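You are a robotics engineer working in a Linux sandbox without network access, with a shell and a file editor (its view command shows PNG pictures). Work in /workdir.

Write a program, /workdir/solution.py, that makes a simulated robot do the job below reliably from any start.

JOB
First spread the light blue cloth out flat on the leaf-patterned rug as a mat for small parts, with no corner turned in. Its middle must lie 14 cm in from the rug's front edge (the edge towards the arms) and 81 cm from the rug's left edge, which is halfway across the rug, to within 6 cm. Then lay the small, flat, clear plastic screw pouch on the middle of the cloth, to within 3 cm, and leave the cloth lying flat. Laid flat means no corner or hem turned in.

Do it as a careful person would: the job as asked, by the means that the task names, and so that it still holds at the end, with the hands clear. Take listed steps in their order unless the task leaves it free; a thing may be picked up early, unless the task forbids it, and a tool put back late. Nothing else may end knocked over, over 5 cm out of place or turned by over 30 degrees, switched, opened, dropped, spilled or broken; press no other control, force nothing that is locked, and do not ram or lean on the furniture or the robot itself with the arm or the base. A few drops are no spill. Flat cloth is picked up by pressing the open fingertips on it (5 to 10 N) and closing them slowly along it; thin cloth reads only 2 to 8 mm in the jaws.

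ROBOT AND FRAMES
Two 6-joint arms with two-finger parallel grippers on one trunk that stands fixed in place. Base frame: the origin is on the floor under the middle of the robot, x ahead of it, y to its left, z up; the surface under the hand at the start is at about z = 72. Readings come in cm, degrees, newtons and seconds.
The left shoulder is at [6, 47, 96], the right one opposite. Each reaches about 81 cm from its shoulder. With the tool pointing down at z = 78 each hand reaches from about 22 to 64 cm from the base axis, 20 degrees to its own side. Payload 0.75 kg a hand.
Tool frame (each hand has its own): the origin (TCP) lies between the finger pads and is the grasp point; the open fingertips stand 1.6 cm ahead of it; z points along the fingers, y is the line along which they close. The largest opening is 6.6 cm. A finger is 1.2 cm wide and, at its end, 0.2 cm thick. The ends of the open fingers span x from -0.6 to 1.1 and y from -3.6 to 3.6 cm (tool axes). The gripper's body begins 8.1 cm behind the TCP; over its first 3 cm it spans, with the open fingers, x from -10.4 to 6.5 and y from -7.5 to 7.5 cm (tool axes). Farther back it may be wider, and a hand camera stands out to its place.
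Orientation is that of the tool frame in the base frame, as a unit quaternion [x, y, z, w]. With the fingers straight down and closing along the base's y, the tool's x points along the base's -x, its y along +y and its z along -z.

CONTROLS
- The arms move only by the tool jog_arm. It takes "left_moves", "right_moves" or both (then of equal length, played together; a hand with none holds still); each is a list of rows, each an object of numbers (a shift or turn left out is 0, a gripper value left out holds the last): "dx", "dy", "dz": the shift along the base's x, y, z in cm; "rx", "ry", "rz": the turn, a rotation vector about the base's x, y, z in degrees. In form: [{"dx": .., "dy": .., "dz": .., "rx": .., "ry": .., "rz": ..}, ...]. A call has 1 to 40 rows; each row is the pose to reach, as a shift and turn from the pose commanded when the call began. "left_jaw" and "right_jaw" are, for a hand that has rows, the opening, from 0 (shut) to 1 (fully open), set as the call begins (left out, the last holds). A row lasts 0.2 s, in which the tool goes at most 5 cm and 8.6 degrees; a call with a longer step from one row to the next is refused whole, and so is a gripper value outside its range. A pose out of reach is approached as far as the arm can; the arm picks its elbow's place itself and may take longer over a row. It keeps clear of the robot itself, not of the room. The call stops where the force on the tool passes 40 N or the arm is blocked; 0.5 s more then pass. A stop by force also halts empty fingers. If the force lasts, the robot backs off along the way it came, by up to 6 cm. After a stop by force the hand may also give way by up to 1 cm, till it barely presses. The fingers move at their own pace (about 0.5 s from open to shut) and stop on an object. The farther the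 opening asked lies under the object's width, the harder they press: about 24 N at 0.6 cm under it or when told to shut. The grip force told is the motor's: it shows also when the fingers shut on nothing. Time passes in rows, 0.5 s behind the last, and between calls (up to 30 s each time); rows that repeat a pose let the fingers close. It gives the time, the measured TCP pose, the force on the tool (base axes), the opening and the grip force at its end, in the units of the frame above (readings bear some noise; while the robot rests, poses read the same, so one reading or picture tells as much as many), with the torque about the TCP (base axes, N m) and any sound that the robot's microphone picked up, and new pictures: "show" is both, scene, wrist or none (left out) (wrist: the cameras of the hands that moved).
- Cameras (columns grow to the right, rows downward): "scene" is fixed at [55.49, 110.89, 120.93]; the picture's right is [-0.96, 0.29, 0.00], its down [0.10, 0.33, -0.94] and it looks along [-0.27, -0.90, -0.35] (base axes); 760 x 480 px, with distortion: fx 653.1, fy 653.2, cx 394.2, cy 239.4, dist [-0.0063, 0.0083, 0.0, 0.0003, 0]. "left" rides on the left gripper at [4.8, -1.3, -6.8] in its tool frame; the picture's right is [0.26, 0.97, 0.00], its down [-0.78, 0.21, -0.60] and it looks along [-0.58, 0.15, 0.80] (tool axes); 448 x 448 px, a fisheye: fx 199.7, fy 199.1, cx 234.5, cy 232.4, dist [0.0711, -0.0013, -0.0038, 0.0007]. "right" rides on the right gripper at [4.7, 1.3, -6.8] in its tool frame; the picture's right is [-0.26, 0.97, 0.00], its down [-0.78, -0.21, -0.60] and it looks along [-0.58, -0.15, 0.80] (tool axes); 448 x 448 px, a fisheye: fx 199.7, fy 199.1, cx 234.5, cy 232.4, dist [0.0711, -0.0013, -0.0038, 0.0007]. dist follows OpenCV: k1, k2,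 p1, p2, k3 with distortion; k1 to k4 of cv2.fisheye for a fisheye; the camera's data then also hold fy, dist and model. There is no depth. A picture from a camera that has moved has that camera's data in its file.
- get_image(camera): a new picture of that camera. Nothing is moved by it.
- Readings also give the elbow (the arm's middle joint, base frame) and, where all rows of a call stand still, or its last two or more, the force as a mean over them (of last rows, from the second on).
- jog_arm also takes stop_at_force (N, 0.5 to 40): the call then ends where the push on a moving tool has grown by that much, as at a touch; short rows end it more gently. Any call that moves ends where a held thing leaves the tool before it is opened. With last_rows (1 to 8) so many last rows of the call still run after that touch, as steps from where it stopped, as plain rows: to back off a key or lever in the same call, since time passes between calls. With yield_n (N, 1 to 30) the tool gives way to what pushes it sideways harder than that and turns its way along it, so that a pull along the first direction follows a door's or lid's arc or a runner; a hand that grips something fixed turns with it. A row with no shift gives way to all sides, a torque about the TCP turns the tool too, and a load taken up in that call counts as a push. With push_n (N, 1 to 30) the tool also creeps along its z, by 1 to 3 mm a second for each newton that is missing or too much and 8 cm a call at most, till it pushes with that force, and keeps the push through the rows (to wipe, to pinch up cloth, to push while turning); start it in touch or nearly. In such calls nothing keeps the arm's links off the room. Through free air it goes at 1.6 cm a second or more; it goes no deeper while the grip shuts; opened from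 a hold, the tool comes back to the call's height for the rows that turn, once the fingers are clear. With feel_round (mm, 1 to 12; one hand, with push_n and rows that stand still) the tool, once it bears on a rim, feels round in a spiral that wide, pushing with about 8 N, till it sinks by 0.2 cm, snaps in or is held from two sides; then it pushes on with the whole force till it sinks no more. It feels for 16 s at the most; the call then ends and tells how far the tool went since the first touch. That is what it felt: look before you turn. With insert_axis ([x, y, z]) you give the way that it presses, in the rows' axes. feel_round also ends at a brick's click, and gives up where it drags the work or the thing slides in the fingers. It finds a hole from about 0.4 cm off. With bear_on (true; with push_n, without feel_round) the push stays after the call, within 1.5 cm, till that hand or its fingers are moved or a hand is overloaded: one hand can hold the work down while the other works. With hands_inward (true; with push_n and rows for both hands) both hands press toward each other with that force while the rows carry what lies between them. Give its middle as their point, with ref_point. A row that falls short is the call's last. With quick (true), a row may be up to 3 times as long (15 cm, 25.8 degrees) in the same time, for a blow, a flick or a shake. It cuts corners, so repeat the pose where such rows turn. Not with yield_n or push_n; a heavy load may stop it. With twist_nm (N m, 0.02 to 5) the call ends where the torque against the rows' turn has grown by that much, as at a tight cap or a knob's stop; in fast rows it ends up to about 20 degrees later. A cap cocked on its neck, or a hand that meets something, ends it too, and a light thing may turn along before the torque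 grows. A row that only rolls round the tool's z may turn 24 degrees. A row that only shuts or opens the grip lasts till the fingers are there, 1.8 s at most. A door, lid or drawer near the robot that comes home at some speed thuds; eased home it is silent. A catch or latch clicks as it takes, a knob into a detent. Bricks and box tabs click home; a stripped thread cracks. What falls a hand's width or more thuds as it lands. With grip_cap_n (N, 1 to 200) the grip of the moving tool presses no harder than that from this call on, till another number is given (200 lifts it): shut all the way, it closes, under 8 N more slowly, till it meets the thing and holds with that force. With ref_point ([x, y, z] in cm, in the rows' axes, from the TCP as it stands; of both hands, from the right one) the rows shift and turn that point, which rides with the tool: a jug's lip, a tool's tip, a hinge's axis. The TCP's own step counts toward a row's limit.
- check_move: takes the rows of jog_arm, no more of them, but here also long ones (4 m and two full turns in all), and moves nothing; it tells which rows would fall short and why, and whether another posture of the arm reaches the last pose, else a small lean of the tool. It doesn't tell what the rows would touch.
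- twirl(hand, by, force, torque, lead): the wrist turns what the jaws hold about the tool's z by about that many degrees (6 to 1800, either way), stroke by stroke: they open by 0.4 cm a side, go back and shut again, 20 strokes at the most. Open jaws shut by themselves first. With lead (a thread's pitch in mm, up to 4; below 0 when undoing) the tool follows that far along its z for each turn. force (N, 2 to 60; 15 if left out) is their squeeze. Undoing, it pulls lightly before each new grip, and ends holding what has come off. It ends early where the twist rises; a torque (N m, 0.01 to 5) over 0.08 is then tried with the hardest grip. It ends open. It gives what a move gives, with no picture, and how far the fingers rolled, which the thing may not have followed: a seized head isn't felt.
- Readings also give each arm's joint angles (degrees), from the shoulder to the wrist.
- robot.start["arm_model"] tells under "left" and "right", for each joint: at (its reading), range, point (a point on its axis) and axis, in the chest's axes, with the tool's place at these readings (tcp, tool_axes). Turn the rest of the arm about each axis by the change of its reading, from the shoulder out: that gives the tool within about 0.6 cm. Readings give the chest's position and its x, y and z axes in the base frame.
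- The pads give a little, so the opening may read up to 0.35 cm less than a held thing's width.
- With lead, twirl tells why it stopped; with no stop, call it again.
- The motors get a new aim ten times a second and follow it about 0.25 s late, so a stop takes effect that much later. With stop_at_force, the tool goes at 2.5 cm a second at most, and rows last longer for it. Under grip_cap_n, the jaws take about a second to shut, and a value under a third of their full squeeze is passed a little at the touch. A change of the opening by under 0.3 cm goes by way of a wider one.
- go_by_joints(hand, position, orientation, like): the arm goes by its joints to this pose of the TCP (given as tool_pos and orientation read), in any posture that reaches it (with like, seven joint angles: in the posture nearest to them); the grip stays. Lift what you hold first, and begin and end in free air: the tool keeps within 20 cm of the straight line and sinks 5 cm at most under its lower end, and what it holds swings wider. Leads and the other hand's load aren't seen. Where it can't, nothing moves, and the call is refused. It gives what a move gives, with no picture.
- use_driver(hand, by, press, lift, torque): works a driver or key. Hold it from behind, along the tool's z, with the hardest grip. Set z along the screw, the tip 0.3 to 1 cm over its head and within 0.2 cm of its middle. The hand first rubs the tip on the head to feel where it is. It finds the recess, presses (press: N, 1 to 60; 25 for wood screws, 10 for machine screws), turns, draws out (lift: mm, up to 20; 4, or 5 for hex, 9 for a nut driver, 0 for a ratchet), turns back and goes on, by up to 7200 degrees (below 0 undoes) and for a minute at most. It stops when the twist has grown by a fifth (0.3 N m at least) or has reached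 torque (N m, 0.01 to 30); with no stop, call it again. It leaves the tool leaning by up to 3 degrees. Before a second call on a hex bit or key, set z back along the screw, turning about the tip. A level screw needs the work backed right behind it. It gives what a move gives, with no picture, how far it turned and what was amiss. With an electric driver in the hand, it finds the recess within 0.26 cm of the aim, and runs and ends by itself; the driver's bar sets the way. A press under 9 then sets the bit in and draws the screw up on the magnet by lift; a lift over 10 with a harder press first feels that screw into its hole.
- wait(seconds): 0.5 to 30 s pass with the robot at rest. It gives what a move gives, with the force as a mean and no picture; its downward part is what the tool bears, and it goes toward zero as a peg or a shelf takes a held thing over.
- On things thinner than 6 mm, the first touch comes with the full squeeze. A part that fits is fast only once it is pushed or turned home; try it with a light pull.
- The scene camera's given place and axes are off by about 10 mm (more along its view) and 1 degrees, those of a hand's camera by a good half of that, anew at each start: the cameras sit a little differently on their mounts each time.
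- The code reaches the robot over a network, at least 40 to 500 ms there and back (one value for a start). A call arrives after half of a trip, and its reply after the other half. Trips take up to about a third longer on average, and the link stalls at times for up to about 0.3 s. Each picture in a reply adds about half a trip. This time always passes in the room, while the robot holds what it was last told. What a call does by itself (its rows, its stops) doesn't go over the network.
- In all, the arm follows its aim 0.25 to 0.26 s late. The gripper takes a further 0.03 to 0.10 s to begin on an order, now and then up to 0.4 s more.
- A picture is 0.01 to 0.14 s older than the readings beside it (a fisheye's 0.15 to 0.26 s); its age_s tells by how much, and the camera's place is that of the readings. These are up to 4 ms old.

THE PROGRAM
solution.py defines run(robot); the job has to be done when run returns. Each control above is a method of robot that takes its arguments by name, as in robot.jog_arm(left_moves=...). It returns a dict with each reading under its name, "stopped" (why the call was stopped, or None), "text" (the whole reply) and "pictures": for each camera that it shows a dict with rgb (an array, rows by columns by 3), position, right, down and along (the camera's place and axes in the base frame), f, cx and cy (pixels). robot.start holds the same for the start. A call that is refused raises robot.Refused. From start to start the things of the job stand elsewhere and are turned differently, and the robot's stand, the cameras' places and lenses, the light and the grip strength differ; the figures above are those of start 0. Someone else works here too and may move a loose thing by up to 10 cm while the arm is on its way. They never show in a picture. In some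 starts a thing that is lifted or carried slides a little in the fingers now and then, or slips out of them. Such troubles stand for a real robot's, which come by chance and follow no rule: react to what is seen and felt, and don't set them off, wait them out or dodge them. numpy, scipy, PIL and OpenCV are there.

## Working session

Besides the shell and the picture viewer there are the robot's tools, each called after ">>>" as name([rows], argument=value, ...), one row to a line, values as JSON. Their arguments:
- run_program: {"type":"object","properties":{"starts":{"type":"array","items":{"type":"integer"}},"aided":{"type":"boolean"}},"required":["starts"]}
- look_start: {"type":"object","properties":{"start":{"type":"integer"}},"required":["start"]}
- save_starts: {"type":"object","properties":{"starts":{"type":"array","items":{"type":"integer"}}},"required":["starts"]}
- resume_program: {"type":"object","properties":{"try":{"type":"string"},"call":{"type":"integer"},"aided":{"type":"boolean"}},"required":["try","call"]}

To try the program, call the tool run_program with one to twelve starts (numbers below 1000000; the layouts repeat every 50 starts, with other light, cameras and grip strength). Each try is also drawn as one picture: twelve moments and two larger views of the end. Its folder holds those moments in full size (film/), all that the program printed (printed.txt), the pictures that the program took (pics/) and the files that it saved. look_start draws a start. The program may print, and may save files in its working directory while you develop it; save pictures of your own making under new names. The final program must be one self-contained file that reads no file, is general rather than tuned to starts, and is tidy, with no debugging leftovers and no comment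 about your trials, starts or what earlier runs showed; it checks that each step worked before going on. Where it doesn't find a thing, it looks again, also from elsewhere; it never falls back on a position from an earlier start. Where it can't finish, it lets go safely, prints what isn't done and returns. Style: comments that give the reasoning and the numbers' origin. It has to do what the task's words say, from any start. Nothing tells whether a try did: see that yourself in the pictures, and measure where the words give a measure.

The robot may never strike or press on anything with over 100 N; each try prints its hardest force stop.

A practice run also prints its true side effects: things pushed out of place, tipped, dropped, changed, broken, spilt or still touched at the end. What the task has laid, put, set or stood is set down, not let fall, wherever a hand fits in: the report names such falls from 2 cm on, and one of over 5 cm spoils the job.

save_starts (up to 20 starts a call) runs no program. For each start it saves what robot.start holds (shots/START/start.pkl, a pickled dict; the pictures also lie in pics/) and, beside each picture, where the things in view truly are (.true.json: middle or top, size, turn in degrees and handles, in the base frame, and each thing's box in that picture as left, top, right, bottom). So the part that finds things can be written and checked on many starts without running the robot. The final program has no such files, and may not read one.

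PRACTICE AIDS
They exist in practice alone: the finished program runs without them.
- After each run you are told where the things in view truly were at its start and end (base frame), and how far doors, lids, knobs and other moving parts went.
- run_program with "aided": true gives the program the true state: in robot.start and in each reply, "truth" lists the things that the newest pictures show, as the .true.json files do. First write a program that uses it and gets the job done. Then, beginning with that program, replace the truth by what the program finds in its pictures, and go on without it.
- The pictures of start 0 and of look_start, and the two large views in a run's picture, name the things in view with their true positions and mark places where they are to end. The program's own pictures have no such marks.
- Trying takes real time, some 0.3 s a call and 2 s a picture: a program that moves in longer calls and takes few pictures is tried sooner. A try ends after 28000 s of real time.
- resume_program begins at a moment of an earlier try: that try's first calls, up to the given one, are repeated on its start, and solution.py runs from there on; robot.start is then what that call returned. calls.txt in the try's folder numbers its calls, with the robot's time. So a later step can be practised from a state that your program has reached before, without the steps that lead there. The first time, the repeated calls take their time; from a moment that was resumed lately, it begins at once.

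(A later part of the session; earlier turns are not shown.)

```bash
cd /workdir && cat src/f_job.py
```

```text
# ---------------------------------------------------------------- planning a drag

INSET = 2.4              # from a corner to the pinch, along the diagonal
PINCH_GAP = 2.2          # leaves each fingertip well over 1 cm inside the hem there
RELEASE_GAP = 3.2
RELEASE_PRESS = 5
DRAG_LIFT = 4.0
TRAIL = 12.0             # a square dragged by a corner swings into line like a trailer this long


class Drag:
    """A way to pull the cloth: the places of the pinch, a cm apart, and the diagonal's bearings."""

    def __init__(self, corner, places, bearings, cost):
        self.corner, self.places, self.bearings, self.cost = corner, places, bearings, cost


def plan_drags(cloth, target, pouch, allowed):
    """For each corner the pull that best brings the cloth's middle to the target, best first.

    A pull more than 45 degrees off the diagonal would shove one hem along itself and crumple it,
    so each is made of two stretches that keep within 35 degrees.
    """
    skews = np.arange(-35, 36, 7)
    first, second, change = (grid.ravel() for grid in np.meshgrid(skews, skews, np.arange(3, 28, 4)))
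    half_side, drags = cloth.sides.max() / 2, []
    for corner in cloth.corners:
        lever = np.linalg.norm(corner - cloth.middle) - INSET
        bearings = [np.full(len(first), bearing(corner - cloth.middle))]
        places = [cloth.middle + lever * heading(bearings[0])]
        effort, squeeze, costs = 0, 0, []
        for done in range(55):
            skew = np.where(done < change, first, second)
            places.append(places[-1] + heading(bearings[-1] + skew))
            bearings.append(bearings[-1] + np.degrees(np.sin(np.radians(skew)) / TRAIL))
            middle = places[-1] - lever * heading(bearings[-1])
            effort = effort + 0.01 + 0.05 * (skew / 35) ** 2 + 10 * ~allowed(places[-1])
            if pouch is not None:
                beyond = [np.maximum(np.abs(((pouch.middle - middle) * heading(bearings[-1] + side)).sum(-1))
                                     - half_side, 0) for side in (-45, 45)]
                room = np.hypot(*beyond) - math.hypot(POUCH_LENGTH, POUCH_WIDTH) / 2
                squeeze = np.maximum(squeeze, 1.0 - room)
            costs.append(np.linalg.norm(middle - target, axis=1) + effort + 1.5 * squeeze)
        steps, which = np.unravel_index(np.argmin(costs), np.shape(costs))
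        drags.append(Drag(corner, np.array(places)[:steps + 2, which], np.array(bearings)[:steps + 2, which],
                          np.min(costs)))
    return sorted(drags, key=lambda drag: drag.cost)


# ---------------------------------------------------------------- the job

GOAL_INWARD, GOAL_FROM_END = 14.0, 81.0      # the cloth's middle on the rug (task)
HAND_FRONT = np.array([-10.5, 0.0, -8.1])    # the gripper's body at its farthest forward (task)
FREE_DEPTH = 22.0        # the mat's own depth into the rug: beyond it things may stand or overhang
MOST_LEAN = 38           # any more and the hand's camera meets the table


class Job:
    def __init__(self, robot):
        self.robot, self.arm = robot, Arm(robot, 'right')
        self.shoulder = self.arm.model.shoulder[:2]
        self.edge = self.goal = self.cloth = self.pouch = None

    # ------------------------------------------------------------ getting about

    def lean_for(self, xy, yaw, least=0):
        """The least lean with which the hand gets there and stays in free room; None if none."""
        tips = np.r_[xy, self.edge.height(xy) + 1]
        for lean in np.linspace(least, MOST_LEAN, 9):
            axes = attitude(yaw, lean)
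            front = self.edge.depth(tips + axes @ (HAND_FRONT - TIP_MIDDLE))
            if front < FREE_DEPTH and self.arm.reaches(tips, axes, 0.5):
                return lean
        return None

    def view_from(self, xy, z, yaw=0, lean=0, **options):
        """A picture with the fingertips there, or as near to it as the arm's reach allows."""
        xy, axes = np.array(xy, float), attitude(yaw, lean)
        for _ in range(15):
            if self.arm.reaches(np.r_[xy, z], axes, margin=2):
                break
            xy -= 2 * heading(bearing(xy - self.shoulder))
        self.arm.go(np.r_[xy, z], axes, rest=2, **options)
        return self.arm.look()

    def back_off(self):
        """Off the table, then back and up, clear of whatever stands or overhangs ahead."""
        arm = self.arm
        if arm.lowest() < RUG_Z + 1.5:
            arm.rise(RUG_Z + 2 - arm.lowest())
        tips, axes = arm.tips()
        back = np.clip(self.edge.depth(tips) - 8, 0, 8)
        arm.go(np.r_[tips[:2] - back * self.edge.inward, max(tips[2], RUG_Z + 8)], axes, step=1.5, rest=0)

    # ------------------------------------------------------------ survey

    def park_other_arm(self):
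        other = Arm(self.robot, 'left')
        other.go(other.model.shoulder + [26, -7, 9], attitude())

    def survey(self):
        """Find the rug, learn the arm's errors from its pattern, and work out the cloth's place."""
        arm, side = self.arm, self.shoulder[1]
        views = []
        for ahead, left in ((39, 15), (32, 0), (46, 0)):
            views.append(self.view_from(self.shoulder + [ahead, left], BENCH_Z + 29, jaw=FULL_OPENING))
            self.edge = find_edge(views)
            if self.edge is not None:
                break
        else:
            raise Unfinished('the rug was not found')
        front = self.edge.place(side, 0)[0]
        for x, y, z, yaw, lean in ((-8, 30, 28, 80, 0), (-4, 32, 12, 0, 15), (8, 12, 9, 0, 32), (-2, 7, 12, -60, 0),
                                   (-6, -25, 26, -80, 0), (-6, -13, 14, 45, 0), (-14, -5, 22, 0, 0), (-12, 10, 7, 0, 0)):
            views.append(self.view_from((front + x, side + y), BENCH_Z + z, yaw, lean))
        tips = [(views[-1], sign, find_tip(views[-1], sign)) for sign in (-1, 1)]
        tips = [tip for tip in tips if tip[2] is not None]
        sheet = Sheet((front + 4, side - 23), (front + 28, side + 57), RUG_Z, 0.15)
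        for reach in (10, 1.5):
            pairs = pattern_pairs(views, sheet, reach)
            if len(pairs) < 3:
                raise Unfinished("the rug's pattern could not be matched")
            miss = fit_errors(arm.model, views, pairs, tips)
            arm.calibrated = True
        note('cal', len(tips), len(pairs), miss, arm.model.errors)
        for view in views:
            view.update()
        self.edge = find_edge(views)
        ends = [self.rug_end(views, sign) for sign in (1, -1)]
        note('ends', ends)
        middles = [end - sign * GOAL_FROM_END for end, sign in zip(ends, (1, -1)) if end is not None]
        if not middles:
            raise Unfinished("the rug's side edges were not found")
        along = np.mean(middles) if np.ptp(middles) < 5 else middles[0]
        self.goal = self.edge.place(along, GOAL_INWARD)
        note('goal', self.goal)
        for view in reversed(views):
            self.pouch = self.pouch or find_pouch(view, view.place[:2], 35, BENCH_Z)
            cloth = find_cloth(view, BENCH_Z + 0.2)
            if self.cloth is None or cloth is not None and cloth.whole and not self.cloth.whole:
                self.cloth = cloth

    def rug_end(self, views, sign):
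        """Where the rug ends to the left (1) or right (-1), from these views or from new ones."""
        for view in sorted(views, key=lambda view: -sign * view.place[1] - view.place[2])[:2]:
            end = find_rug_end(view, self.edge, sign)
            if end is not None:
                return end
        for yaw in (85, 60):
            xy = self.edge.place(self.shoulder[1] + 30 * sign, -10)
            end = find_rug_end(self.view_from(xy, BENCH_Z + 26, sign * yaw, 28), self.edge, sign)
            if end is not None:
                return end
        return None

    # ------------------------------------------------------------ the cloth

    def see_cloth(self, guess):
        """The whole cloth, seen from above; it is looked for round the guess, then farther off."""
        for shift in ((0, 0), (0, 0), (-3, 0), (0, 14), (0, -14), (-16, 10), (-16, -14)):
            xy = guess + shift
            # The camera looks past the fingers from behind, so they have to be beyond the cloth's
            # middle, or lean forward where the hand may not go that far.
            over = np.clip(self.edge.depth(xy) + 5 - 9, 0, None)
            view = self.view_from(xy + (5 - over) * self.edge.inward, RUG_Z + 16, 0, min(2.5 * over, 24),
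                                  jaw=FULL_OPENING)
            cloth = find_cloth(view, self.edge.height(xy) + 0.2)
            if cloth is not None:
                if cloth.whole:
                    self.cloth = cloth
                    rep(cloth)
                    return cloth
                guess = cloth.middle
        raise Unfinished('the cloth was not found')

    def hand_yaws(self, drag):
        """The hand's yaw along a drag: the fingers close across the diagonal, facing away from us."""
        outward = bearing(drag.places[-1] - self.shoulder)
        off = wrap(drag.bearings.mean() - outward, 180)
        return drag.bearings - drag.bearings.mean() + outward + off - np.clip(off, -10, 10)

    def choose_drag(self, cloth, target):
        def allowed(xy):
            return (self.edge.depth(xy) < FREE_DEPTH - 3) & (np.linalg.norm(xy - self.shoulder, axis=-1) > 22)
        for drag in plan_drags(cloth, target, self.pouch, allowed):
            yaws = self.hand_yaws(drag)
            lean = self.lean_for(drag.places[0], yaws[0])
            if lean is not None:
                lean = self.lean_for(drag.places[-1], yaws[-1], lean)
            note('drag', drag.corner, drag.cost, len(drag.places), drag.places[-1], drag.bearings[[0, -1]], yaws[[0, -1]], lean)
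            if lean is not None:
                return drag, yaws, lean
        raise Unfinished("none of the cloth's corners is within reach")

    def pinch(self, drag, axes):
        """Pinch up the drag's corner. Returns False, with nothing touched, if it has moved."""
        arm, xy, outward = self.arm, drag.places[0], heading(drag.bearings[0])
        surface = self.edge.height(xy) + 0.2
        arm.follow([(np.r_[xy, surface + 8], axes), (np.r_[xy, surface + 3.5], axes)], step=2, rest=2, jaw=PINCH_GAP)
        close = find_cloth(arm.look(), surface, near=xy)
        if close is None:
            return False
        near = close.outline[np.linalg.norm(close.outline - drag.corner, axis=1) < 4]
        if not len(near):
            return False
        shift = near[np.argmax(near @ outward)] - drag.corner
        note('corner shift', shift)
        if np.linalg.norm(shift) > 1.2:
            return False
        arm.centre(xy + shift, 0.25)
        arm.nudge((surface + 0.7 - arm.lowest()) * UP)
        if not arm.press(5, surface):
            raise Unfinished('the fingertips did not meet the table')
        for part in (0.6, 0.3, 0, 0):
            arm.set_jaw(part * PINCH_GAP)
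        return True

    def holds_cloth(self):
        """Whether there is blue right at the fingertips, in the hand's picture."""
        view = self.arm.look()
        spots = view.tool_pixels([TIP_MIDDLE + [x, y, 0.3] for x in (1.0, 1.4) for y in (-0.4, 0, 0.4)])
        blue = blueness(view.rgb[tuple(spots.round().astype(int).T[::-1])].astype(float))
        note('holds', blue)
        return np.mean(blue > 0.17) > 0.6

    def drag_cloth(self, cloth, target):
        arm = self.arm
        drag, yaws, lean = self.choose_drag(cloth, target)
        if not self.pinch(drag, attitude(yaws[0], lean)):
            self.back_off()
            return cloth.middle
        last = len(drag.places) - 1
        low = RUG_Z + 0.2 + TIP_HALF_WIDTH * math.sin(math.radians(lean))
        path = [(np.r_[xy, low + min(DRAG_LIFT, 1.2 + 0.8 * k, 0.9 + 0.4 * (last - k))], attitude(yaw, lean))
                for k, (xy, yaw) in enumerate(zip(drag.places, yaws))]
        arm.rise(0.8)
        marks = sorted({min(6, last), (last + 6) // 2 if last > 16 else last, last})
        for begin, end in zip([0] + marks, marks):
            stopped = arm.follow(path[end:begin:-2][::-1], step=0.8)
            if not self.holds_cloth() or stopped:
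                note('lost the cloth', stopped)
                break
        else:
            arm.press(RELEASE_PRESS, self.edge.height(drag.places[-1]) + 0.2)
        for part in (0.4, 0.7, 1):
            arm.set_jaw(part * RELEASE_GAP)
        arm.look()
        tips = arm.tips()[0][:2]
        self.back_off()
        return tips - np.linalg.norm(drag.places[0] - cloth.middle) * heading(drag.bearings[end])

    def spread_cloth(self):
        target = self.goal - 1.5 * self.edge.inward
        guess = self.goal if self.cloth is None else self.cloth.middle
        for _ in range(5):
            cloth = self.see_cloth(guess)
            if np.linalg.norm(cloth.middle - self.goal) < 4:
                return
            guess = self.drag_cloth(cloth, target)
        raise Unfinished('the cloth does not lie flat in its place')

    # ------------------------------------------------------------ the pouch

    def surface(self, xy):
        on_cloth = cv2.pointPolygonTest(self.cloth.outline, tuple(map(float, xy)), False) > 0
        return self.edge.height(xy) + 0.2 * on_cloth

    def see_pouch(self, guess):
        places = [] if guess is None else [(guess, 14)]
        places += [(self.edge.place(self.shoulder[1] + left, inward), 24) for left, inward in
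                   ((0, -16), (-18, -16), (18, -16), (10, 0), (-10, 0))]
        for xy, height in places:
            over = np.clip(self.edge.depth(xy) + 3 - 9, 0, None)
            view = self.view_from(xy + (3 - over) * self.edge.inward, RUG_Z + height, 0, min(2.5 * over, 24),
                                  jaw=FULL_OPENING)
            pouch = find_pouch(view, xy, 30, self.surface(xy))
            if pouch is not None:
                note('pouch', vars(pouch))
                return pouch
        raise Unfinished('the pouch was not found')

    def grasp_pouch(self, pouch, lean_wanted):
        """Take the pouch across its width. Returns the hand's lean, or None if nothing is held."""
        arm = self.arm
        outward = bearing(pouch.middle - self.shoulder)
        yaw, surface = outward + wrap(pouch.yaw - outward, 180), self.surface(pouch.middle)
        lean = self.lean_for(pouch.middle, yaw)
        if lean is None:
            raise Unfinished('the pouch is out of reach')
        if lean < lean_wanted and arm.reaches(np.r_[pouch.middle, surface], attitude(yaw, lean_wanted), -3):
            lean = lean_wanted
        axes = attitude(yaw, lean)
        arm.follow([(np.r_[pouch.middle, surface + 9], axes), (np.r_[pouch.middle, surface + 4], axes)], step=2, rest=2)
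        close = find_pouch(arm.look(), pouch.middle, 10, surface)
        note('close', close and vars(close))
        if close is None or np.linalg.norm(close.middle - pouch.middle) > 1.5 or abs(wrap(close.yaw - pouch.yaw, 180)) > 8:
            return None
        arm.nudge((surface + 2.2 - arm.lowest()) * UP)
        arm.centre(close.middle, 0.2)
        arm.nudge((surface + 0.8 - arm.lowest()) * UP)
        arm.press(3, surface)
        arm.set_jaw(POUCH_WIDTH + 0.6)
        arm.set_jaw(0, rows=6, grip_cap_n=12)
        arm.look()
        arm.rise(0.8)
        if not self.holds_pouch():
            arm.set_jaw(FULL_OPENING)
            return None
        return lean

    def holds_pouch(self):
        return POUCH_WIDTH - 1.5 < self.arm.opening() < POUCH_LENGTH + 0.3

    def carry_pouch(self, xy, yaw, lean, lean_held):
        arm = self.arm
        tips, axes = arm.tips()
        yaw_held = bearing(axes[:2, 1]) - 90
        yaw_held = yaw + wrap(yaw_held - yaw)
        count = max(2, math.ceil(np.linalg.norm(xy - tips[:2]) / 9))
        for part in np.arange(1, count + 1) / count:
            soon = min(1, 1.5 * part)
            axes = attitude(yaw_held + soon * (yaw - yaw_held), lean_held + soon * (lean - lean_held))
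            tilt = POUCH_LENGTH / 2 * math.sin(math.radians(abs(lean - lean_held) * soon))
            stopped = arm.go(np.r_[tips[:2] + part * (xy - tips[:2]), RUG_Z + 2.0 + tilt], axes, step=1.2)
            arm.look()
            if stopped or not self.holds_pouch():
                return False
        arm.centre(xy, 0.5)
        arm.press(3, self.surface(xy))
        return True

    def lay_pouch(self):
        arm, guess = self.arm, self.pouch and self.pouch.middle
        for _ in range(6):
            pouch = self.see_pouch(guess)
            if np.linalg.norm(pouch.middle - self.cloth.middle) < 2:
                return
            guess, target = pouch.middle, self.cloth.middle
            yaw = bearing(target - self.shoulder)
            lean = self.lean_for(target, yaw)
            held = self.grasp_pouch(pouch, lean)
            if held is not None:
                self.carry_pouch(target, yaw, lean, held)
                guess = arm.tips()[0][:2]
                arm.set_jaw(min(arm.opening() + 0.6, FULL_OPENING))
                arm.set_jaw(min(arm.opening() + 0.6, FULL_OPENING))
                arm.look()
            self.back_off()
        raise Unfinished('the pouch does not lie on the middle of the cloth')


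def run(robot):
    job = Job(robot)
    try:
        job.park_other_arm()
        job.survey()
        job.spread_cloth()
        job.lay_pouch()
        job.see_cloth(job.cloth.middle)
    except Unfinished as why:
        print('Not done:', why)
```

```bash
cd /workdir && cat src/b_calib.py src/c_rug.py src/d_cloth.py src/e_pouch.py
```

```text
# ---------------------------------------------------------------- calibration

def pattern_marks(view, sheet):
    """Marks of the rug's pattern in a view: places on the sheet, descriptors and rays."""
    colours, seen = view.sample(sheet.points)
    # Brightness relative to the surroundings does not change with the arm's shadow.
    level = np.log(colours[..., :2].mean(-1) + 8)
    weight = seen.astype(np.float32)
    around = cv2.GaussianBlur(level * weight, (0, 0), 12) / (cv2.GaussianBlur(weight, (0, 0), 12) + 1e-6)
    grey = np.clip(128 + 200 * (level - around) * weight, 0, 255).astype(np.uint8)
    # At a flat angle of sight the pattern is smeared and upright things pass for pattern.
    steep = np.linalg.norm(sheet.points[..., :2] - view.place[:2], axis=-1) < 3 * (view.place[2] - sheet.z)
    sift = cv2.SIFT_create(nfeatures=900, contrastThreshold=0.02)
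    keys = sift.detect(grey, cv2.erode((seen & steep).astype(np.uint8), np.ones((11, 11))))
    keys = [cv2.KeyPoint(*pt, size, 0, 0, octave) for pt, size, octave in {(k.pt, k.size, k.octave) for k in keys}]
    if len(keys) < 10:
        return None
    keys, descriptors = sift.compute(grey, keys)
    places = sheet.place([k.pt for k in keys])
    return places, descriptors, view.rays(view.project(np.c_[places, np.full(len(places), sheet.z)]))


def pattern_pairs(views, sheet, reach):
    """(view, view, rays, rays) of marks seen twice, at most reach cm apart by the present model."""
    marks, pairs = [pattern_marks(view, sheet) for view in views], []
    for i, one in enumerate(marks):
        for j, other in enumerate(marks[:i]):
            if one is None or other is None:
                continue
            matches = cv2.BFMatcher(crossCheck=True).match(one[1], other[1])
            a, b = np.array([(m.queryIdx, m.trainIdx) for m in matches]).T
            near = np.linalg.norm(one[0][a] - other[0][b], axis=1) < reach
            a, b = a[near], b[near]
            if len(a) < 10:
                continue
            warp, agree = cv2.estimateAffine2D(one[0][a].astype(np.float32), other[0][b].astype(np.float32),
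                                               ransacReprojThreshold=0.3)
            if warp is not None and agree.sum() >= 10:
                keep = np.flatnonzero(agree)
                keep = keep[::1 + len(keep) // 40]
                pairs.append((i, j, one[2][a[keep]], other[2][b[keep]]))
    return pairs


def tip_corner(view, sign):
    """In the tool's frame: the corner of a fingertip that stands out farthest in the picture."""
    return TIP_MIDDLE + [TIP_HALF_WIDTH, sign * (view.opening / 2 + 0.1), 0]


def find_tip(view, sign):
    """Pixel of that corner, where the black finger stands against something lighter; else None."""
    corner = tip_corner(view, sign)
    guess, body, across = view.tool_pixels([corner, corner + [-0.5, sign * 0.5, -2.5], corner + [1, 0, 0]])
    outward = (across - guess) / np.linalg.norm(across - guess) + (guess - body) / np.linalg.norm(guess - body)
    half, zoom = 30, 4           # 30 px are three times the mount's stated error
    patch = cv2.getRectSubPix(view.rgb.max(-1), (2 * half, 2 * half), tuple(map(float, guess)))
    patch = cv2.resize(cv2.GaussianBlur(patch.astype(np.float32), (0, 0), 0.7), None, fx=zoom, fy=zoom)
    dark, light = np.percentile(patch, [4, 50])
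    if light < 1.7 * dark + 10:
        return None
    _, parts, stats, _ = cv2.connectedComponentsWithStats((patch < dark + 0.45 * (light - dark)).astype(np.uint8))
    rows, columns = np.nonzero(parts == 1 + np.argmax(stats[1:, cv2.CC_STAT_AREA]))
    offsets = (np.c_[columns, rows] + 0.5) / zoom - half
    best = offsets[np.argmax(offsets @ outward)]
    return guess + best if np.abs(best).max() < half - 3 else None


def fit_errors(model, views, pairs, tips):
    """Fit the arm's errors so that all views agree on the rug's plane and on the fingertips.

    Returns the median disagreement in pixels.
    """
    def misses(errors):
        poses, out = [view.pose(errors) for view in views], []
        for i, j, *both in pairs:
            spots, blur = [], 0
            for (place, axes), rays in zip((poses[i], poses[j]), both):
                rays = rays @ axes.T
                fall = np.maximum(-rays[:, 2], 0.1)
                length = (place[2] - RUG_Z) / fall
                spots.append(place[:2] + rays[:, :2] * length[:, None])
                blur = blur + length / np.sqrt(fall) / views[i].focal[0]
            out.append(((spots[0] - spots[1]) / blur[:, None]).ravel())
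        # A fingertip counts for many marks, as nothing else ties the camera to the fingers as well.
        out += [4 * (view.tool_pixels(tip_corner(view, sign), errors) - pixel) for view, sign, pixel in tips]
        return np.concatenate(out)

    def cost(errors):
        miss = misses(errors)
        # The root of a soft absolute value, so that false matches pull little.
        return np.r_[miss / (1 + miss * miss / 4) ** 0.25, 3 * errors / model.SPREAD]

    model.errors = least_squares(cost, model.errors, x_scale=model.SPREAD, max_nfev=25).x
    for view in views:
        view.update()
    return float(np.median(np.abs(misses(model.errors))))


# ---------------------------------------------------------------- the rug

class Edge:
    """The rug's front edge: a point on it, and the ways along it to the left and into the rug."""

    def __init__(self, points):
        slope, offset = np.polyfit(points[:, 1], points[:, 0], 1)
        self.origin = np.array([offset, 0.0])
        self.left = np.array([slope, 1.0]) / math.hypot(slope, 1)
        self.inward = np.array([self.left[1], -self.left[0]])

    def place(self, along, inward):
        return self.origin + np.multiply.outer(along, self.left) + np.multiply.outer(inward, self.inward)

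    def along(self, xy):
        return (np.asarray(xy)[..., :2] - self.origin) @ self.left

    def depth(self, xy):
        return (np.asarray(xy)[..., :2] - self.origin) @ self.inward

    def height(self, xy):
        return RUG_Z if self.depth(xy) > 0 else BENCH_Z


def find_edge(views):
    """The longest straight line where the white bench gives way to the dark rug; None if none."""
    points = []
    for view in views:
        sheet = Sheet((20, view.place[1] - 40), (85, view.place[1] + 40), RUG_Z, 0.2)
        colours, seen = view.sample(sheet.points)
        # In blue the cloth is about as bright as the bench, and the rug darkest.
        level = np.log(cv2.blur(colours[..., 2], (5, 1)) + 8)
        seen = cv2.erode(seen.astype(np.uint8), np.ones((11, 5))) > 0
        step = (level[:-4] - level[4:]) * seen[2:-2]
        for column in range(0, step.shape[1], 5):
            row = np.argmax(step[:, column])
            if step[row, column] > 0.6:      # a shadow's edge is far softer than that over 0.8 cm
                points.append(sheet.points[row + 2, column, :2])
    if len(points) < 20:
        return None
    points, best, random = np.array(points), None, np.random.default_rng(0)
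    for _ in range(300):
        two = points[random.choice(len(points), 2, replace=False)]
        run = np.abs(two[0] - two[1])
        if run[1] > max(8, 2 * run[0]):
            near = np.abs(Edge(two).depth(points)) < 0.6
            if best is None or near.sum() > best.sum():
                best = near
    return Edge(points[best]) if best is not None and best.sum() >= 20 else None


def find_rug_end(view, edge, sign):
    """How far along the front edge its dark hem ends, to the left (1) or right (-1); else None."""
    along = edge.along(view.place) + sign * np.arange(10, 90, 0.2)
    inward = np.arange(-3.0, 1.6, 0.15)
    xy = edge.place(*np.meshgrid(along, inward, indexing='ij'))
    colours, seen = view.sample(np.dstack([xy, np.full(xy.shape[:2], RUG_Z)]))
    blue, seen = colours[..., 2], seen.all(1)
    hem = blue[:, inward > -1].min(1) < 0.65 * (blue[:, inward < -1.2].max(1) + 1)
    for k in range(25, len(along) - 8):
        # Five cm of hem, then a stretch of bare bench, all in plain sight.
        if seen[k - 25:k + 8].all() and hem[k - 25:k].all() and not hem[k:k + 8].any():
            return float(along[k])
    return None


# ---------------------------------------------------------------- seeing the cloth

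def blueness(colours):
    return (colours[..., 2] - colours[..., 0]) / (colours[..., 2] + colours[..., 0] + 10)


class Cloth:
    """The cloth's outline on the table, with its corners in counterclockwise order."""

    def __init__(self, outline, whole):
        self.outline, self.whole = outline.astype(np.float32), whole
        moments = cv2.moments(self.outline)
        self.area = moments['m00']
        self.middle = np.array([moments['m10'], moments['m01']]) / self.area
        box = cv2.boxPoints(cv2.minAreaRect(self.outline))
        box = box[np.argsort([bearing(corner - self.middle) for corner in box])]
        self.corners = np.array([outline[np.argmax(outline @ (corner - box.mean(0)))] for corner in box])
        self.sides = np.linalg.norm(np.roll(self.corners, -1, 0) - self.corners, axis=1)


def find_cloth(view, z, near=None):
    """The light blue patch of a cloth's size in this view, taken to lie at height z; else None."""
    middle, span = (view.place[:2], 45) if near is None else (near, 24)
    sheet = Sheet(middle - span, middle + span, z, 0.1)
    colours, seen = view.sample(sheet.points)
    blue = blueness(cv2.GaussianBlur(colours, (0, 0), 1.5))
    # The cloth reads 0.3 or more; the bench stays under 0.1 in any light and the rug under 0.
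    mask = cv2.morphologyEx(((blue > 0.17) & seen).astype(np.uint8), cv2.MORPH_OPEN, np.ones((3, 3)))
    count, parts, stats, _ = cv2.connectedComponentsWithStats(mask)
    # Blur widens that patch on a dark ground and narrows it on a light one: the true hem is where
    # the excess of blue has come half of its way.
    excess, rim = cv2.GaussianBlur(colours[..., 2] - colours[..., 0], (0, 0), 1), np.ones((7, 7))
    past_half = 2 * excess > cv2.dilate(excess, rim, iterations=2) + cv2.erode(excess, rim, iterations=2)
    best, best_score = None, 0
    for part in range(1, count):
        area = stats[part, cv2.CC_STAT_AREA] * sheet.cell ** 2
        if not 40 < area < 400:
            continue
        patch = (parts == part).astype(np.uint8)
        sharp = (cv2.erode(patch, rim) | cv2.dilate(patch, rim) & past_half).astype(np.uint8)
        outline = max(cv2.findContours(sharp, cv2.RETR_EXTERNAL, cv2.CHAIN_APPROX_NONE)[0], key=len)
        cloth = Cloth(sheet.place(outline[:, 0]), bool(seen[cv2.dilate(patch, np.ones((5, 5))) > 0].all()))
        # Other blue things on the bench are a deeper blue, or broken up by labels and prints.
        plain = area > 0.8 * cloth.area and np.median(blue[patch > 0]) < 0.55
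        score = area * np.median(colours[patch > 0, 1])
        if plain and score > best_score:
            best, best_score = cloth, score
    return best


# ---------------------------------------------------------------- seeing the pouch

POUCH_LENGTH, POUCH_WIDTH, POUCH_THICKNESS = 5.6, 4.8, 0.5     # the pouch as measured in pictures


class Pouch:
    """A rectangle round a patch of film: its middle, its two sides, the bearing of the longer."""

    def __init__(self, outline):
        outline = outline.astype(np.float32)
        box = cv2.boxPoints(cv2.minAreaRect(outline))
        short, long = sorted((box[1] - box[0], box[2] - box[1]), key=np.linalg.norm)
        self.middle, self.yaw = box.mean(0).astype(float), wrap(bearing(long), 180)
        self.length, self.width = np.linalg.norm(long), np.linalg.norm(short)
        fill = cv2.contourArea(outline) / max(self.length * self.width, 1e-6)
        self.misfit = (abs(self.length - POUCH_LENGTH) + abs(self.width - POUCH_WIDTH)
                       + 10 * max(0.85 - fill, 0))


def film_mask(colours, seen):
    """Where the pouch's film may lie."""
    level = np.log(cv2.GaussianBlur(colours, (0, 0), 1.5) + 4)
    green = level[..., 1] - level[..., 0]
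    blue = blueness(colours)
    bright = level[..., 2] > np.percentile(level[..., 2][seen], 90) - 1.1
    bench = seen & bright & (blue < 0.1)
    mask = np.zeros(seen.shape, bool)
    if bench.sum() > 100:
        tint = green - np.median(green[bench])
        mask |= bright & (tint > 0.033) & (tint < 0.15)
    cloth = seen & (blue > 0.17)
    if cloth.sum() > 5000:
        mask |= bright & (green > 0.12) & (green < 0.78 * np.median(green[cloth]))
    return mask & seen


def find_pouch(view, middle, span, z):
    """The patch of film of the pouch's size and shape within span cm of middle; else None."""
    sheet = Sheet(middle - span, middle + span, z + POUCH_THICKNESS / 2, 0.1)
    colours, seen = view.sample(sheet.points)
    if not seen.any():
        return None
    mask = film_mask(colours, seen).astype(np.uint8)
    mask = cv2.morphologyEx(mask, cv2.MORPH_OPEN, cv2.getStructuringElement(cv2.MORPH_ELLIPSE, (7, 7)))
    found = [Pouch(sheet.place(outline[:, 0])) for outline in
             cv2.findContours(mask, cv2.RETR_EXTERNAL, cv2.CHAIN_APPROX_NONE)[0] if len(outline) > 100]
    return min((pouch for pouch in found if pouch.misfit < 1.5), key=lambda pouch: pouch.misfit, default=None)
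```

```bash
cd /workdir && cat exp/dbg.py exp/v.py exp/e7.py exp/res.py exp/e8.py tools/lg.sh tools/off.py
```

```text
# ---- development only
import pickle, traceback
LOG = open('log.txt', 'w', buffering=1); SHOTS = []
np.set_printoptions(suppress=True, precision=2, linewidth=200, legacy='1.25')
def note(*a): print(*a, file=LOG)
def dump(): pickle.dump(SHOTS, open('shots.pkl', 'wb'))
def rep(c): note('SEEN', c.whole, c.middle, round(c.area, 1), c.sides)
_look, _play = Arm.look, Arm.play
TRUTH = {}
def look(self):
    r = self.robot.get_image(camera=self.side); p = r['pictures'][self.side]
    SHOTS.append(dict(picture=p, joints=self.joints(), opening=self.opening(), errors=self.model.errors.copy(), calibrated=self.calibrated, truth=r.get('truth'), side=self.side))
    out = f'    shot {len(SHOTS) - 1}'
    for t in r.get('truth') or []:
        TRUTH[t['name']] = t
        if t['name'] == 'microfibre cloth':
            c = np.array(t['corners']); out += f" TRUE cloth {t['centre']} top {t['top_z']} sides {np.linalg.norm(c - np.roll(c, 1, 0), axis=1).round(1)} z {c[:, 2]}"
        if t['name'] == 'screw bag': out += f" TRUE bag {t['centre']} yaw {t['yaw']} tilt {t['tilt']}"
    note(out)
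    return View(p, self.joints(), self.opening(), self)
def play(self, poses, **o):
    t = {k: round(float(v), 1) for k, v in o.items()}; r = _play(self, poses, **o); p, a = self.tips(); rp, ra = self.read_pose()
    note(f"    t={self.reply['time']:.0f} n={len(poses)} tips={p} low={self.lowest():.2f} lean={np.degrees(np.arccos(-a[2,2])):.0f} roll={np.degrees(np.arcsin(a[2,1])):.1f} yaw={bearing(a[:2,1])-90:.0f} lag={rp-self.aim[0]} F={np.array(self.reading('ft_force'))} w={self.opening()} {t or ''} {r or ''}")
    extra = [l for l in self.reply['text'].split('\n') if not l.startswith(('left_', 'right_', 'time', 'chest', 'right joints', 'left joints', 'stop', 'pictures'))]
    if extra: note('    TEXT', extra)
    return r
Arm.look, Arm.play = look, play
def variant(robot, table):
    for st, v in table.items():
        d = pickle.load(open(f'/workdir/shots/{st}/start.pkl', 'rb'))
        if d['right_tool_pos'] == list(robot.start['right_tool_pos']): note('VARIANT', v); globals().update(v); return v
_run = run
VARIANTS = {}
def run(robot):
    pickle.dump(robot.start, open('start.pkl', 'wb'))
    variant(robot, VARIANTS)
    try: _run(robot)
    except Exception:
        note(traceback.format_exc()); print('CRASH', traceback.format_exc()[-300:])
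    finally:
        dump()
        if QUIET and JOBS:
            a = JOBS[0].arm; a.go(np.r_[JOBS[0].shoulder + [30, 0], 88], attitude()); a.go(np.r_[JOBS[0].shoulder + [24, 0], 78], attitude(0, -25))
QUIET = True; JOBS = []; _init = Job.__init__
def init(self, robot): _init(self, robot); JOBS.append(self)
Job.__init__ = init
VARIANTS = {13: {}, 24: dict(RELEASE_GAP=3.6), 12: dict(PINCH_GAP=1.6, RELEASE_GAP=2.8), 5: dict(INSET=2.0, PINCH_GAP=1.8, RELEASE_GAP=3.0)}
CORNER=-45; STEER=[(35,12),(-35,17)]; FINE=2; SPEED=0.8
def plan_drags(cloth, target, pouch, allowed):
    corner = cloth.corners[np.argmax(cloth.corners @ heading(CORNER))]
    b = [bearing(corner - cloth.middle)]; p = [corner - INSET * heading(b[0])]
    for skew, n in STEER:
        for _ in range(n):
            if allowed(p[-1]): p.append(p[-1] + heading(b[-1] + skew)); b.append(b[-1] + math.degrees(math.sin(math.radians(skew)) / TRAIL))
    return [Drag(corner, np.array(p), np.array(b), 0)]
def corners(job):
    t = TRUTH['microfibre cloth']; c = np.array(t['corners']); o = job.off
    return ' '.join(f'({job.edge.depth(k[:2] + o):.1f},{k[1]-job.y0:.1f},{k[2]-72:.1f})' for k in c) + f" top {t['top_z']-72:.1f} sides {np.linalg.norm(c - np.roll(c, 1, 0), axis=1).round(1)}"
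def drag_cloth(self, cloth, target):
    arm = self.arm; self.off = cloth.middle - TRUTH['microfibre cloth']['centre'][:2]; self.y0 = TRUTH['microfibre cloth']['centre'][1]
    drag, yaws, lean = self.choose_drag(cloth, target)
    self.pinch(drag, attitude(yaws[0], lean))
    last = len(drag.places) - 1
    low = RUG_Z + 0.2 + TIP_HALF_WIDTH * math.sin(math.radians(lean))
    path = [(np.r_[xy, low + min(DRAG_LIFT, 1.2 + 0.9 * k, 0.9 + 0.5 * (last - k))], attitude(yaw, lean)) for k, (xy, yaw) in enumerate(zip(drag.places, yaws))]
    arm.rise(0.8)
    for k in list(range(FINE, last, FINE)) + [last]:
        arm.go(*path[k], step=SPEED); arm.look(); note('C', k, round(drag.bearings[k]), f'h{arm.lowest()-72:.1f}', corners(self))
    arm.press(RELEASE_PRESS, 72.6)
    for part in (0.4, 0.7, 1): arm.set_jaw(part * RELEASE_GAP)
    self.back_off(); self.see_cloth(self.goal); note('C end', corners(self))
def _run(robot):
    job = Job(robot); job.park_other_arm(); job.survey()
    drag_cloth(job, job.see_cloth(job.cloth.middle), job.goal)
VARIANTS = {2: dict(STEER=[(35,8),(-10,22)]), 11: dict(STEER=[(14,18),(0,12)]), 17: dict(STEER=[(45,16),(-35,18)]), 27: dict(STEER=[(14,18),(0,12)], DRAG_LIFT=7),
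            29: dict(CORNER=45, STEER=[(-45,26),(-10,14)]), 31: dict(CORNER=45, STEER=[(-45,26),(-10,14)], DRAG_LIFT=7)}
def restore(robot, d, goal):
    first = pickle.load(open(f'/workdir/runs/{d}/start.pkl', 'rb')); S = pickle.load(open(f'/workdir/runs/{d}/shots.pkl', 'rb'))
    robot.start = first; job = Job(robot); a = job.arm
    a.model.errors = S[-1]['errors']; a.calibrated = True
    job.edge = find_edge([View(s['picture'], s['joints'], s['opening'], a) for s in S[:9]]); job.goal = np.array(goal)
    a.reply = robot.wait(seconds=0.5); a.regain_aim()
    return job
def corners(job):
    t = TRUTH['microfibre cloth']; c = np.array(t['corners'])
    return ' '.join(f'({job.edge.depth(k[:2]):.1f},{k[1]:.1f},{k[2]-72:.1f})' for k in c) + f" top {t['top_z']-72:.1f} sides {np.linalg.norm(c - np.roll(c, 1, 0), axis=1).round(1)}"
def peel(job, towards, moves):
    """moves: (outward, left, height) from the pinch"""
    a = job.arm; cloth = job.see_cloth(job.goal); note('C before', corners(job))
    corner = cloth.corners[np.argmax(cloth.corners @ heading(towards))]; b = bearing(corner - cloth.middle); p = corner - INSET * heading(b)
    drag = Drag(corner, np.array([p, p]), np.array([b, b]), 0); yaw = job.hand_yaws(drag)[0]; lean = job.lean_for(p + moves[-1][0] * heading(b), yaw) 
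    lean = MOST_LEAN if lean is None else lean
    axes = attitude(yaw, lean); note('C pinch', job.pinch(drag, axes), yaw, lean, a.opening()); a.rise(0.8)
    for o, l, h in moves:
        a.go(np.r_[p + o * heading(b) + l * heading(b + 90), 72.9 + h], axes, step=0.8); a.look(); note('C', (o, l, h), corners(job))
    a.press(RELEASE_PRESS, 72.6)
    for part in (0.4, 0.7, 1): a.set_jaw(part * RELEASE_GAP)
    job.back_off(); job.see_cloth(job.goal); note('C end', corners(job))
def _run(robot):
    job = restore(robot, '010_start12', [64.31, -39.77])
    peel(job, -30, [(-0.5,0,3), (-2,0,6), (-3.5,0,8), (-5,0,10), (-6.5,0,12), (-4.5,0,9), (-2.3,0,6), (-0.3,0,3), (0.7,0,0.9)])
#!/bin/bash
# lg.sh dir from to : compact log
awk '/^cal/{f=1} f||/TEXT/' runs/$1/log.txt | sed -E 's/ +/ /g; s/\[ /[/g; s/ \]/]/g; s/\{[^j}]*\}//; s/tips=//; s/ n=[0-9]+//' | sed -n "${2:-1},${3:-400}p" | cut -c1-${4:-190}
import sys,pickle,json,glob,time;sys.path.insert(0,'tools')
from mont import mont
for f in sorted(glob.glob('src/*.py')): exec(open(f).read())
np.set_printoptions(suppress=True,precision=2,linewidth=180)
class FR: pass
def loadrun(d,cal=False):
    st=int(d.rstrip('/').split('start')[1].split('_')[0]);r=FR()
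    import os
    r.start=pickle.load(open(f'{d}/start.pkl' if os.path.exists(f'{d}/start.pkl') else f'shots/{st}/start.pkl','rb'));A=Arm(r,'right')
    S=pickle.load(open(d+'/shots.pkl','rb'))
    if cal: A.model.errors=S[-1]['errors'];A.calibrated=True
    return A,[View(s['picture'],s['joints'],s['opening'],A) for s in S],S
def show(v,sh,label=None):
    c,ok=v.sample(sh.points);c=255*(c/255)**0.7;c[~ok]*=0.4;im=np.ascontiguousarray(c.astype('u1')[::-1,::-1,::-1])
    if label is not None: cv2.putText(im,str(label),(3,14),0,0.5,(0,255,255),1)
    return im
def px(sh,xy):
    p=sh.pixel(xy);return (int(round(sh.points.shape[1]-1-p[0])),int(round(sh.points.shape[0]-1-p[1])))
def tr(S,name):
    for s in S:
        for t in s['truth'] or []:
            if t['name']==name:return t
```

View /workdir/start0/pics/000_scene.png

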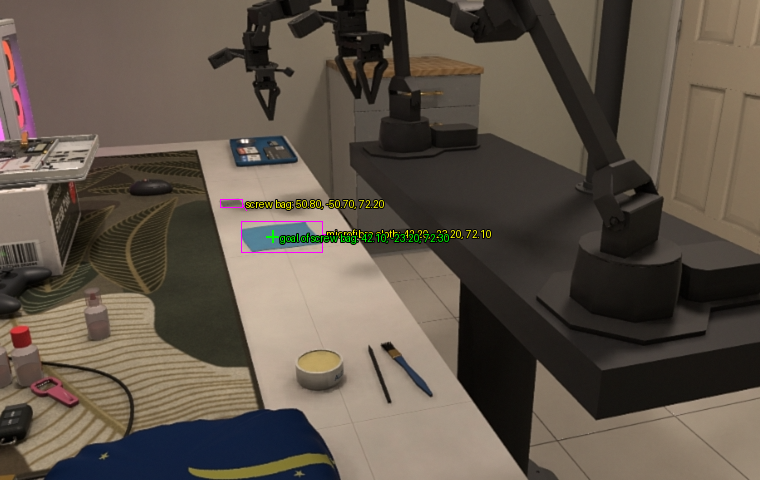

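```bash
cd /workdir && for s in 2 11 17 27; do echo "== $s"; grep '^C' runs/011_start$s/log.txt | cut -c1-170; done
```

```text
== 2
C 2 -35 h2.7 (-3.6,-7.2,2.9) (-4.1,6.5,0.1) (-18.7,5.4,0.1) (-16.9,-9.0,0.2) top 3.3 sides [13.6 14.1 14.6 14.7]
C 4 -29 h3.4 (-2.0,-7.3,3.6) (-3.3,5.9,0.1) (-18.0,3.9,0.1) (-14.8,-10.2,0.2) top 4.1 sides [13.4 13.8 14.7 14.7]
C 6 -24 h3.9 (0.2,-6.7,4.1) (-2.7,6.0,0.1) (-17.2,2.2,0.1) (-11.8,-11.1,0.2) top 4.6 sides [13.2 13.8 14.7 14.7]
C 8 -18 h4.8 (2.7,-6.1,5.0) (-1.5,5.9,0.1) (-15.5,0.3,0.1) (-8.1,-11.8,0.2) top 5.5 sides [12.8 13.9 14.7 14.6]
C 10 -20 h4.8 (4.4,-6.9,5.0) (-0.1,5.2,0.4) (-13.9,-0.8,0.1) (-6.2,-12.8,0.2) top 5.5 sides [12.8 14.  14.7 14.6]
C 12 -22 h4.8 (6.0,-7.8,5.0) (1.4,4.4,0.5) (-12.2,-1.7,0.1) (-4.5,-13.6,0.2) top 5.5 sides [12.7 14.1 14.6 14.6]
C 14 -23 h4.7 (7.6,-9.0,4.9) (3.3,3.3,0.5) (-10.6,-2.4,0.1) (-3.3,-14.6,0.2) top 5.4 sides [12.8 14.  14.7 14.6]
C 16 -25 h4.7 (9.1,-10.1,4.8) (5.0,2.4,0.5) (-9.0,-3.0,0.1) (-2.1,-15.5,0.3) top 5.3 sides [13.  14.1 14.7 14.7]
C 18 -26 h4.7 (10.6,-11.3,4.8) (6.8,1.3,0.5) (-7.3,-3.7,0.1) (-0.8,-16.4,0.5) top 5.3 sides [13.  14.1 14.7 14.7]
C 20 -28 h4.5 (12.1,-12.6,4.7) (8.6,0.1,0.5) (-5.7,-4.3,0.1) (0.5,-17.2,0.6) top 5.2 sides [13.  14.1 14.7 14.7]
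C 22 -30 h4.5 (13.5,-13.8,4.7) (10.3,-1.0,0.5) (-4.0,-5.0,0.1) (1.7,-18.1,0.6) top 5.2 sides [13.  14.1 14.7 14.7]
C 24 -31 h4.5 (14.9,-15.3,4.6) (12.2,-2.3,0.5) (-2.2,-5.7,0.1) (2.9,-19.1,0.6) top 5.1 sides [13.  14.1 14.6 14.7]
C 26 -33 h3.4 (16.4,-16.6,3.4) (13.6,-3.2,0.5) (-0.8,-6.4,0.5) (3.7,-20.0,0.6) top 3.9 sides [13.3 14.2 14.7 14.6]
C 28 -35 h2.4 (17.6,-17.9,2.4) (15.2,-4.2,0.5) (0.5,-7.1,0.5) (4.4,-21.1,0.6) top 2.9 sides [13.5 14.2 14.8 14.8]
C 30 -36 h1.3 (18.8,-19.3,1.3) (16.6,-5.3,0.5) (1.9,-8.1,0.5) (5.2,-22.2,0.6) top 1.8 sides [13.7 14.4 14.8 14.7]
C end (19.0,-19.6,0.8) (16.8,-5.3,0.5) (2.2,-8.2,0.5) (4.7,-22.6,0.6) top 1.0 sides [14.4 14.6 14.7 14.8]
== 11
C 2 -41 h2.6 (-3.9,-7.6,3.0) (-4.1,5.7,0.1) (-18.8,6.0,0.1) (-17.5,-8.7,0.2) top 3.0 sides [13.9 13.6 14.7 14.8]
C 4 -38 h3.4 (-2.4,-8.7,3.8) (-2.9,4.3,0.1) (-17.6,4.2,0.1) (-15.8,-10.4,0.2) top 3.8 sides [13.9 13.5 14.7 14.8]
C 6 -36 h3.6 (-0.6,-9.4,4.0) (-1.9,3.5,0.1) (-16.7,2.3,0.1) (-13.5,-12.1,0.2) top 4.0 sides [13.7 13.6 14.7 14.8]
C 8 -34 h4.2 (1.6,-9.8,4.6) (-0.9,2.9,0.1) (-15.4,0.2,0.1) (-10.6,-13.6,0.2) top 4.6 sides [13.5 13.8 14.7 14.7]
C 10 -31 h4.4 (3.5,-10.3,4.9) (-0.1,2.2,0.5) (-14.2,-1.6,0.1) (-8.0,-14.8,0.2) top 4.9 sides [13.2 13.8 14.6 14.7]
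C 12 -29 h4.4 (5.6,-10.7,4.9) (1.2,1.5,0.5) (-12.7,-3.2,0.1) (-5.7,-16.0,0.2) top 4.9 sides [13.3 13.8 14.7 14.7]
C 14 -27 h4.4 (7.6,-11.1,4.9) (2.6,1.0,0.5) (-11.2,-4.5,0.1) (-3.6,-16.9,0.2) top 4.9 sides [13.4 13.9 14.8 14.6]
C 16 -25 h4.4 (9.6,-11.4,4.9) (4.1,0.4,0.5) (-9.4,-5.5,0.1) (-1.5,-17.7,0.3) top 4.9 sides [13.5 13.8 14.6 14.6]
C 18 -22 h4.4 (11.7,-11.6,4.9) (5.7,0.0,0.5) (-7.6,-6.4,0.1) (0.8,-18.3,0.6) top 4.9 sides [13.4 13.9 14.7 14.7]
C 20 -22 h4.3 (13.5,-12.2,4.8) (7.6,-0.6,0.5) (-5.8,-6.9,0.1) (2.5,-18.9,0.6) top 4.8 sides [13.5 13.8 14.7 14.7]
C 22 -22 h4.1 (15.3,-13.1,4.7) (9.6,-1.3,0.5) (-4.0,-7.2,0.1) (4.0,-19.4,0.6) top 4.7 sides [13.5 13.8 14.7 14.7]
C 24 -22 h3.1 (17.2,-13.6,3.6) (11.0,-1.6,0.5) (-2.4,-7.7,0.1) (5.5,-20.1,0.6) top 3.6 sides [13.6 13.9 14.6 14.8]
C 26 -22 h2.0 (19.1,-14.2,2.6) (12.8,-2.0,0.5) (-0.6,-8.3,0.5) (6.9,-20.8,0.6) top 2.6 sides [13.9 14.  14.7 14.7]
C 28 -22 h1.0 (20.9,-15.0,1.6) (14.7,-2.6,0.5) (1.2,-8.8,0.5) (8.4,-21.6,0.6) top 1.7 sides [14.1 14.  14.8 14.8]
C end (21.3,-15.4,0.9) (14.9,-2.5,0.5) (1.6,-9.0,0.5) (8.3,-22.0,0.6) top 0.9 sides [14.5 14.5 14.7 14.8]
== 17
C 2 -35 h2.7 (-3.5,-7.5,3.4) (-4.1,6.1,0.1) (-18.8,5.3,0.1) (-16.4,-9.2,0.2) top 3.4 sides [13.4 14.  14.7 14.8]
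C 4 -29 h3.4 (-1.8,-7.2,4.1) (-3.4,5.9,0.1) (-18.1,3.9,0.1) (-14.1,-10.1,0.2) top 4.1 sides [13.2 13.8 14.7 14.6]
C 6 -22 h3.7 (0.5,-6.3,4.4) (-3.1,6.3,0.1) (-17.3,2.3,0.1) (-11.3,-10.9,0.2) top 4.4 sides [13.2 13.9 14.7 14.7]
C 8 -15 h4.4 (2.6,-5.0,5.2) (-2.4,6.6,0.1) (-16.2,0.9,0.1) (-7.9,-11.0,0.2) top 5.2 sides [12.9 13.7 14.7 14.7]
C 10 -8 h4.6 (4.4,-3.7,5.3) (-2.1,7.1,0.1) (-15.0,-0.3,0.1) (-5.0,-10.8,0.2) top 5.3 sides [12.7 13.8 14.7 14.7]
C 12 -2 h4.6 (6.2,-2.1,5.2) (-1.9,7.8,0.1) (-13.5,-1.4,0.1) (-2.3,-10.5,0.2) top 5.2 sides [12.8 13.9 14.6 14.7]
C 14 5 h4.5 (7.6,-0.4,5.0) (-1.7,8.5,0.1) (-12.1,-2.0,0.1) (0.1,-9.8,0.6) top 5.0 sides [12.7 13.9 14.6 14.7]
C 16 12 h4.4 (9.0,1.6,4.9) (-1.4,9.3,0.1) (-10.5,-2.5,0.1) (2.5,-8.7,0.6) top 4.9 sides [12.8 14.  14.7 14.6]
C 18 6 h4.6 (10.8,0.5,5.1) (1.5,9.5,0.5) (-9.0,-1.0,0.1) (3.3,-8.7,0.6) top 5.1 sides [12.6 13.9 14.6 14.7]
C 20 1 h4.4 (12.5,-0.6,5.0) (4.2,9.3,0.5) (-7.4,0.0,0.1) (3.8,-9.0,0.6) top 5.0 sides [12.7 13.9 14.6 14.5]
C 22 -5 h4.4 (14.1,-1.9,4.9) (6.6,8.8,0.5) (-5.8,0.6,0.1) (4.6,-9.5,0.6) top 5.0 sides [12.8 13.9 14.7 14.6]
C 24 -10 h4.4 (15.4,-3.5,4.9) (9.2,7.9,0.5) (-4.0,1.1,0.1) (5.3,-10.1,0.6) top 4.9 sides [12.7 13.8 14.7 14.7]
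C 26 -16 h4.4 (16.7,-4.9,4.9) (11.3,7.0,0.5) (-2.4,1.2,0.1) (5.9,-10.7,0.6) top 4.9 sides [12.8 13.9 14.7 14.7]
C 28 -21 h4.2 (17.8,-6.8,4.7) (13.7,5.6,0.5) (-0.6,1.2,0.5) (6.4,-11.5,0.6) top 4.7 sides [12.9 13.8 14.8 14.6]
C 30 -27 h3.1 (18.7,-8.5,3.5) (15.2,4.7,0.5) (0.8,1.2,0.5) (6.5,-12.2,0.6) top 3.6 sides [13.  14.1 14.7 14.7]
C 32 -32 h2.2 (19.4,-10.3,2.5) (17.0,3.4,0.5) (2.4,1.0,0.5) (6.4,-13.1,0.6) top 2.6 sides [13.4 14.1 14.7 14.7]
C 34 -37 h1.2 (20.1,-12.2,1.5) (18.7,1.8,0.5) (4.0,0.5,0.5) (6.6,-14.0,0.6) top 1.7 sides [13.6 14.2 14.7 14.8]
C end (20.7,-12.1,1.0) (18.9,2.2,0.5) (4.3,0.1,0.5) (6.5,-14.4,0.6) top 1.1 sides [14.3 14.5 14.7 14.7]
== 27
C 2 -39 h2.7 (-3.7,-7.8,3.5) (-3.7,5.4,0.1) (-18.4,5.7,0.1) (-16.9,-8.9,0.2) top 3.5 sides [13.7 13.6 14.7 14.7]
C 4 -37 h4.3 (-2.1,-8.8,5.1) (-2.1,3.6,0.1) (-16.8,3.8,0.1) (-14.7,-10.6,0.2) top 5.1 sides [13.5 13.4 14.7 14.6]
C 6 -35 h5.9 (-0.3,-9.4,6.7) (-0.3,1.9,0.1) (-15.0,1.8,0.1) (-11.5,-12.2,0.1) top 6.7 sides [13.2 13.1 14.7 14.6]
C 8 -32 h6.4 (1.6,-9.9,7.2) (-0.3,1.1,0.3) (-14.8,-1.0,0.1) (-8.3,-13.7,0.1) top 7.2 sides [12.7 13.2 14.7 14.5]
C 10 -30 h7.3 (3.7,-10.3,8.1) (1.6,0.3,0.5) (-12.9,-2.7,0.1) (-4.9,-14.5,0.1) top 8.1 sides [12.4 13.3 14.7 14.5]
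C 12 -28 h7.5 (5.8,-10.7,8.4) (3.3,-0.5,0.5) (-11.0,-4.1,0.1) (-2.1,-15.0,0.1) top 8.4 sides [12.2 13.2 14.7 14.3]
C 14 -25 h7.5 (7.9,-10.9,8.3) (5.0,-1.1,0.5) (-9.4,-4.7,0.1) (-0.8,-16.0,0.4) top 8.3 sides [12.7 13.  14.7 14.4]
C 16 -23 h7.4 (9.8,-11.3,8.2) (6.4,-1.3,0.5) (-7.8,-5.5,0.1) (1.0,-16.5,0.5) top 8.2 sides [12.7 13.2 14.7 14.3]
C 18 -21 h6.3 (11.8,-11.5,7.1) (7.3,-1.2,0.5) (-6.6,-6.2,0.1) (2.3,-17.3,0.6) top 7.1 sides [12.7 13.1 14.7 14.5]
C 20 -21 h5.3 (13.7,-12.1,6.1) (8.5,-1.1,0.5) (-5.2,-6.7,0.1) (3.4,-18.1,0.6) top 6.1 sides [12.9 13.5 14.7 14.6]
C 22 -21 h4.2 (15.4,-12.8,4.9) (9.9,-1.3,0.5) (-3.8,-7.0,0.1) (4.5,-18.8,0.6) top 4.9 sides [13.  13.7 14.7 14.7]
C 24 -21 h3.2 (17.3,-13.4,3.9) (11.5,-1.6,0.5) (-2.1,-7.5,0.1) (5.7,-19.6,0.6) top 3.9 sides [13.4 13.8 14.6 14.6]
C 26 -21 h2.2 (19.3,-13.9,2.9) (13.2,-1.9,0.5) (-0.4,-8.0,0.5) (7.3,-20.4,0.6) top 2.9 sides [13.7 13.9 14.7 14.8]
C 28 -21 h1.2 (21.2,-14.7,1.8) (15.1,-2.5,0.5) (1.5,-8.5,0.5) (8.7,-21.1,0.6) top 1.8 sides [13.8 13.9 14.7 14.8]
C end (21.3,-14.9,1.2) (15.1,-2.1,0.5) (1.7,-8.5,0.5) (8.3,-21.5,0.6) top 1.2 sides [14.4 14.5 14.7 14.8]
```

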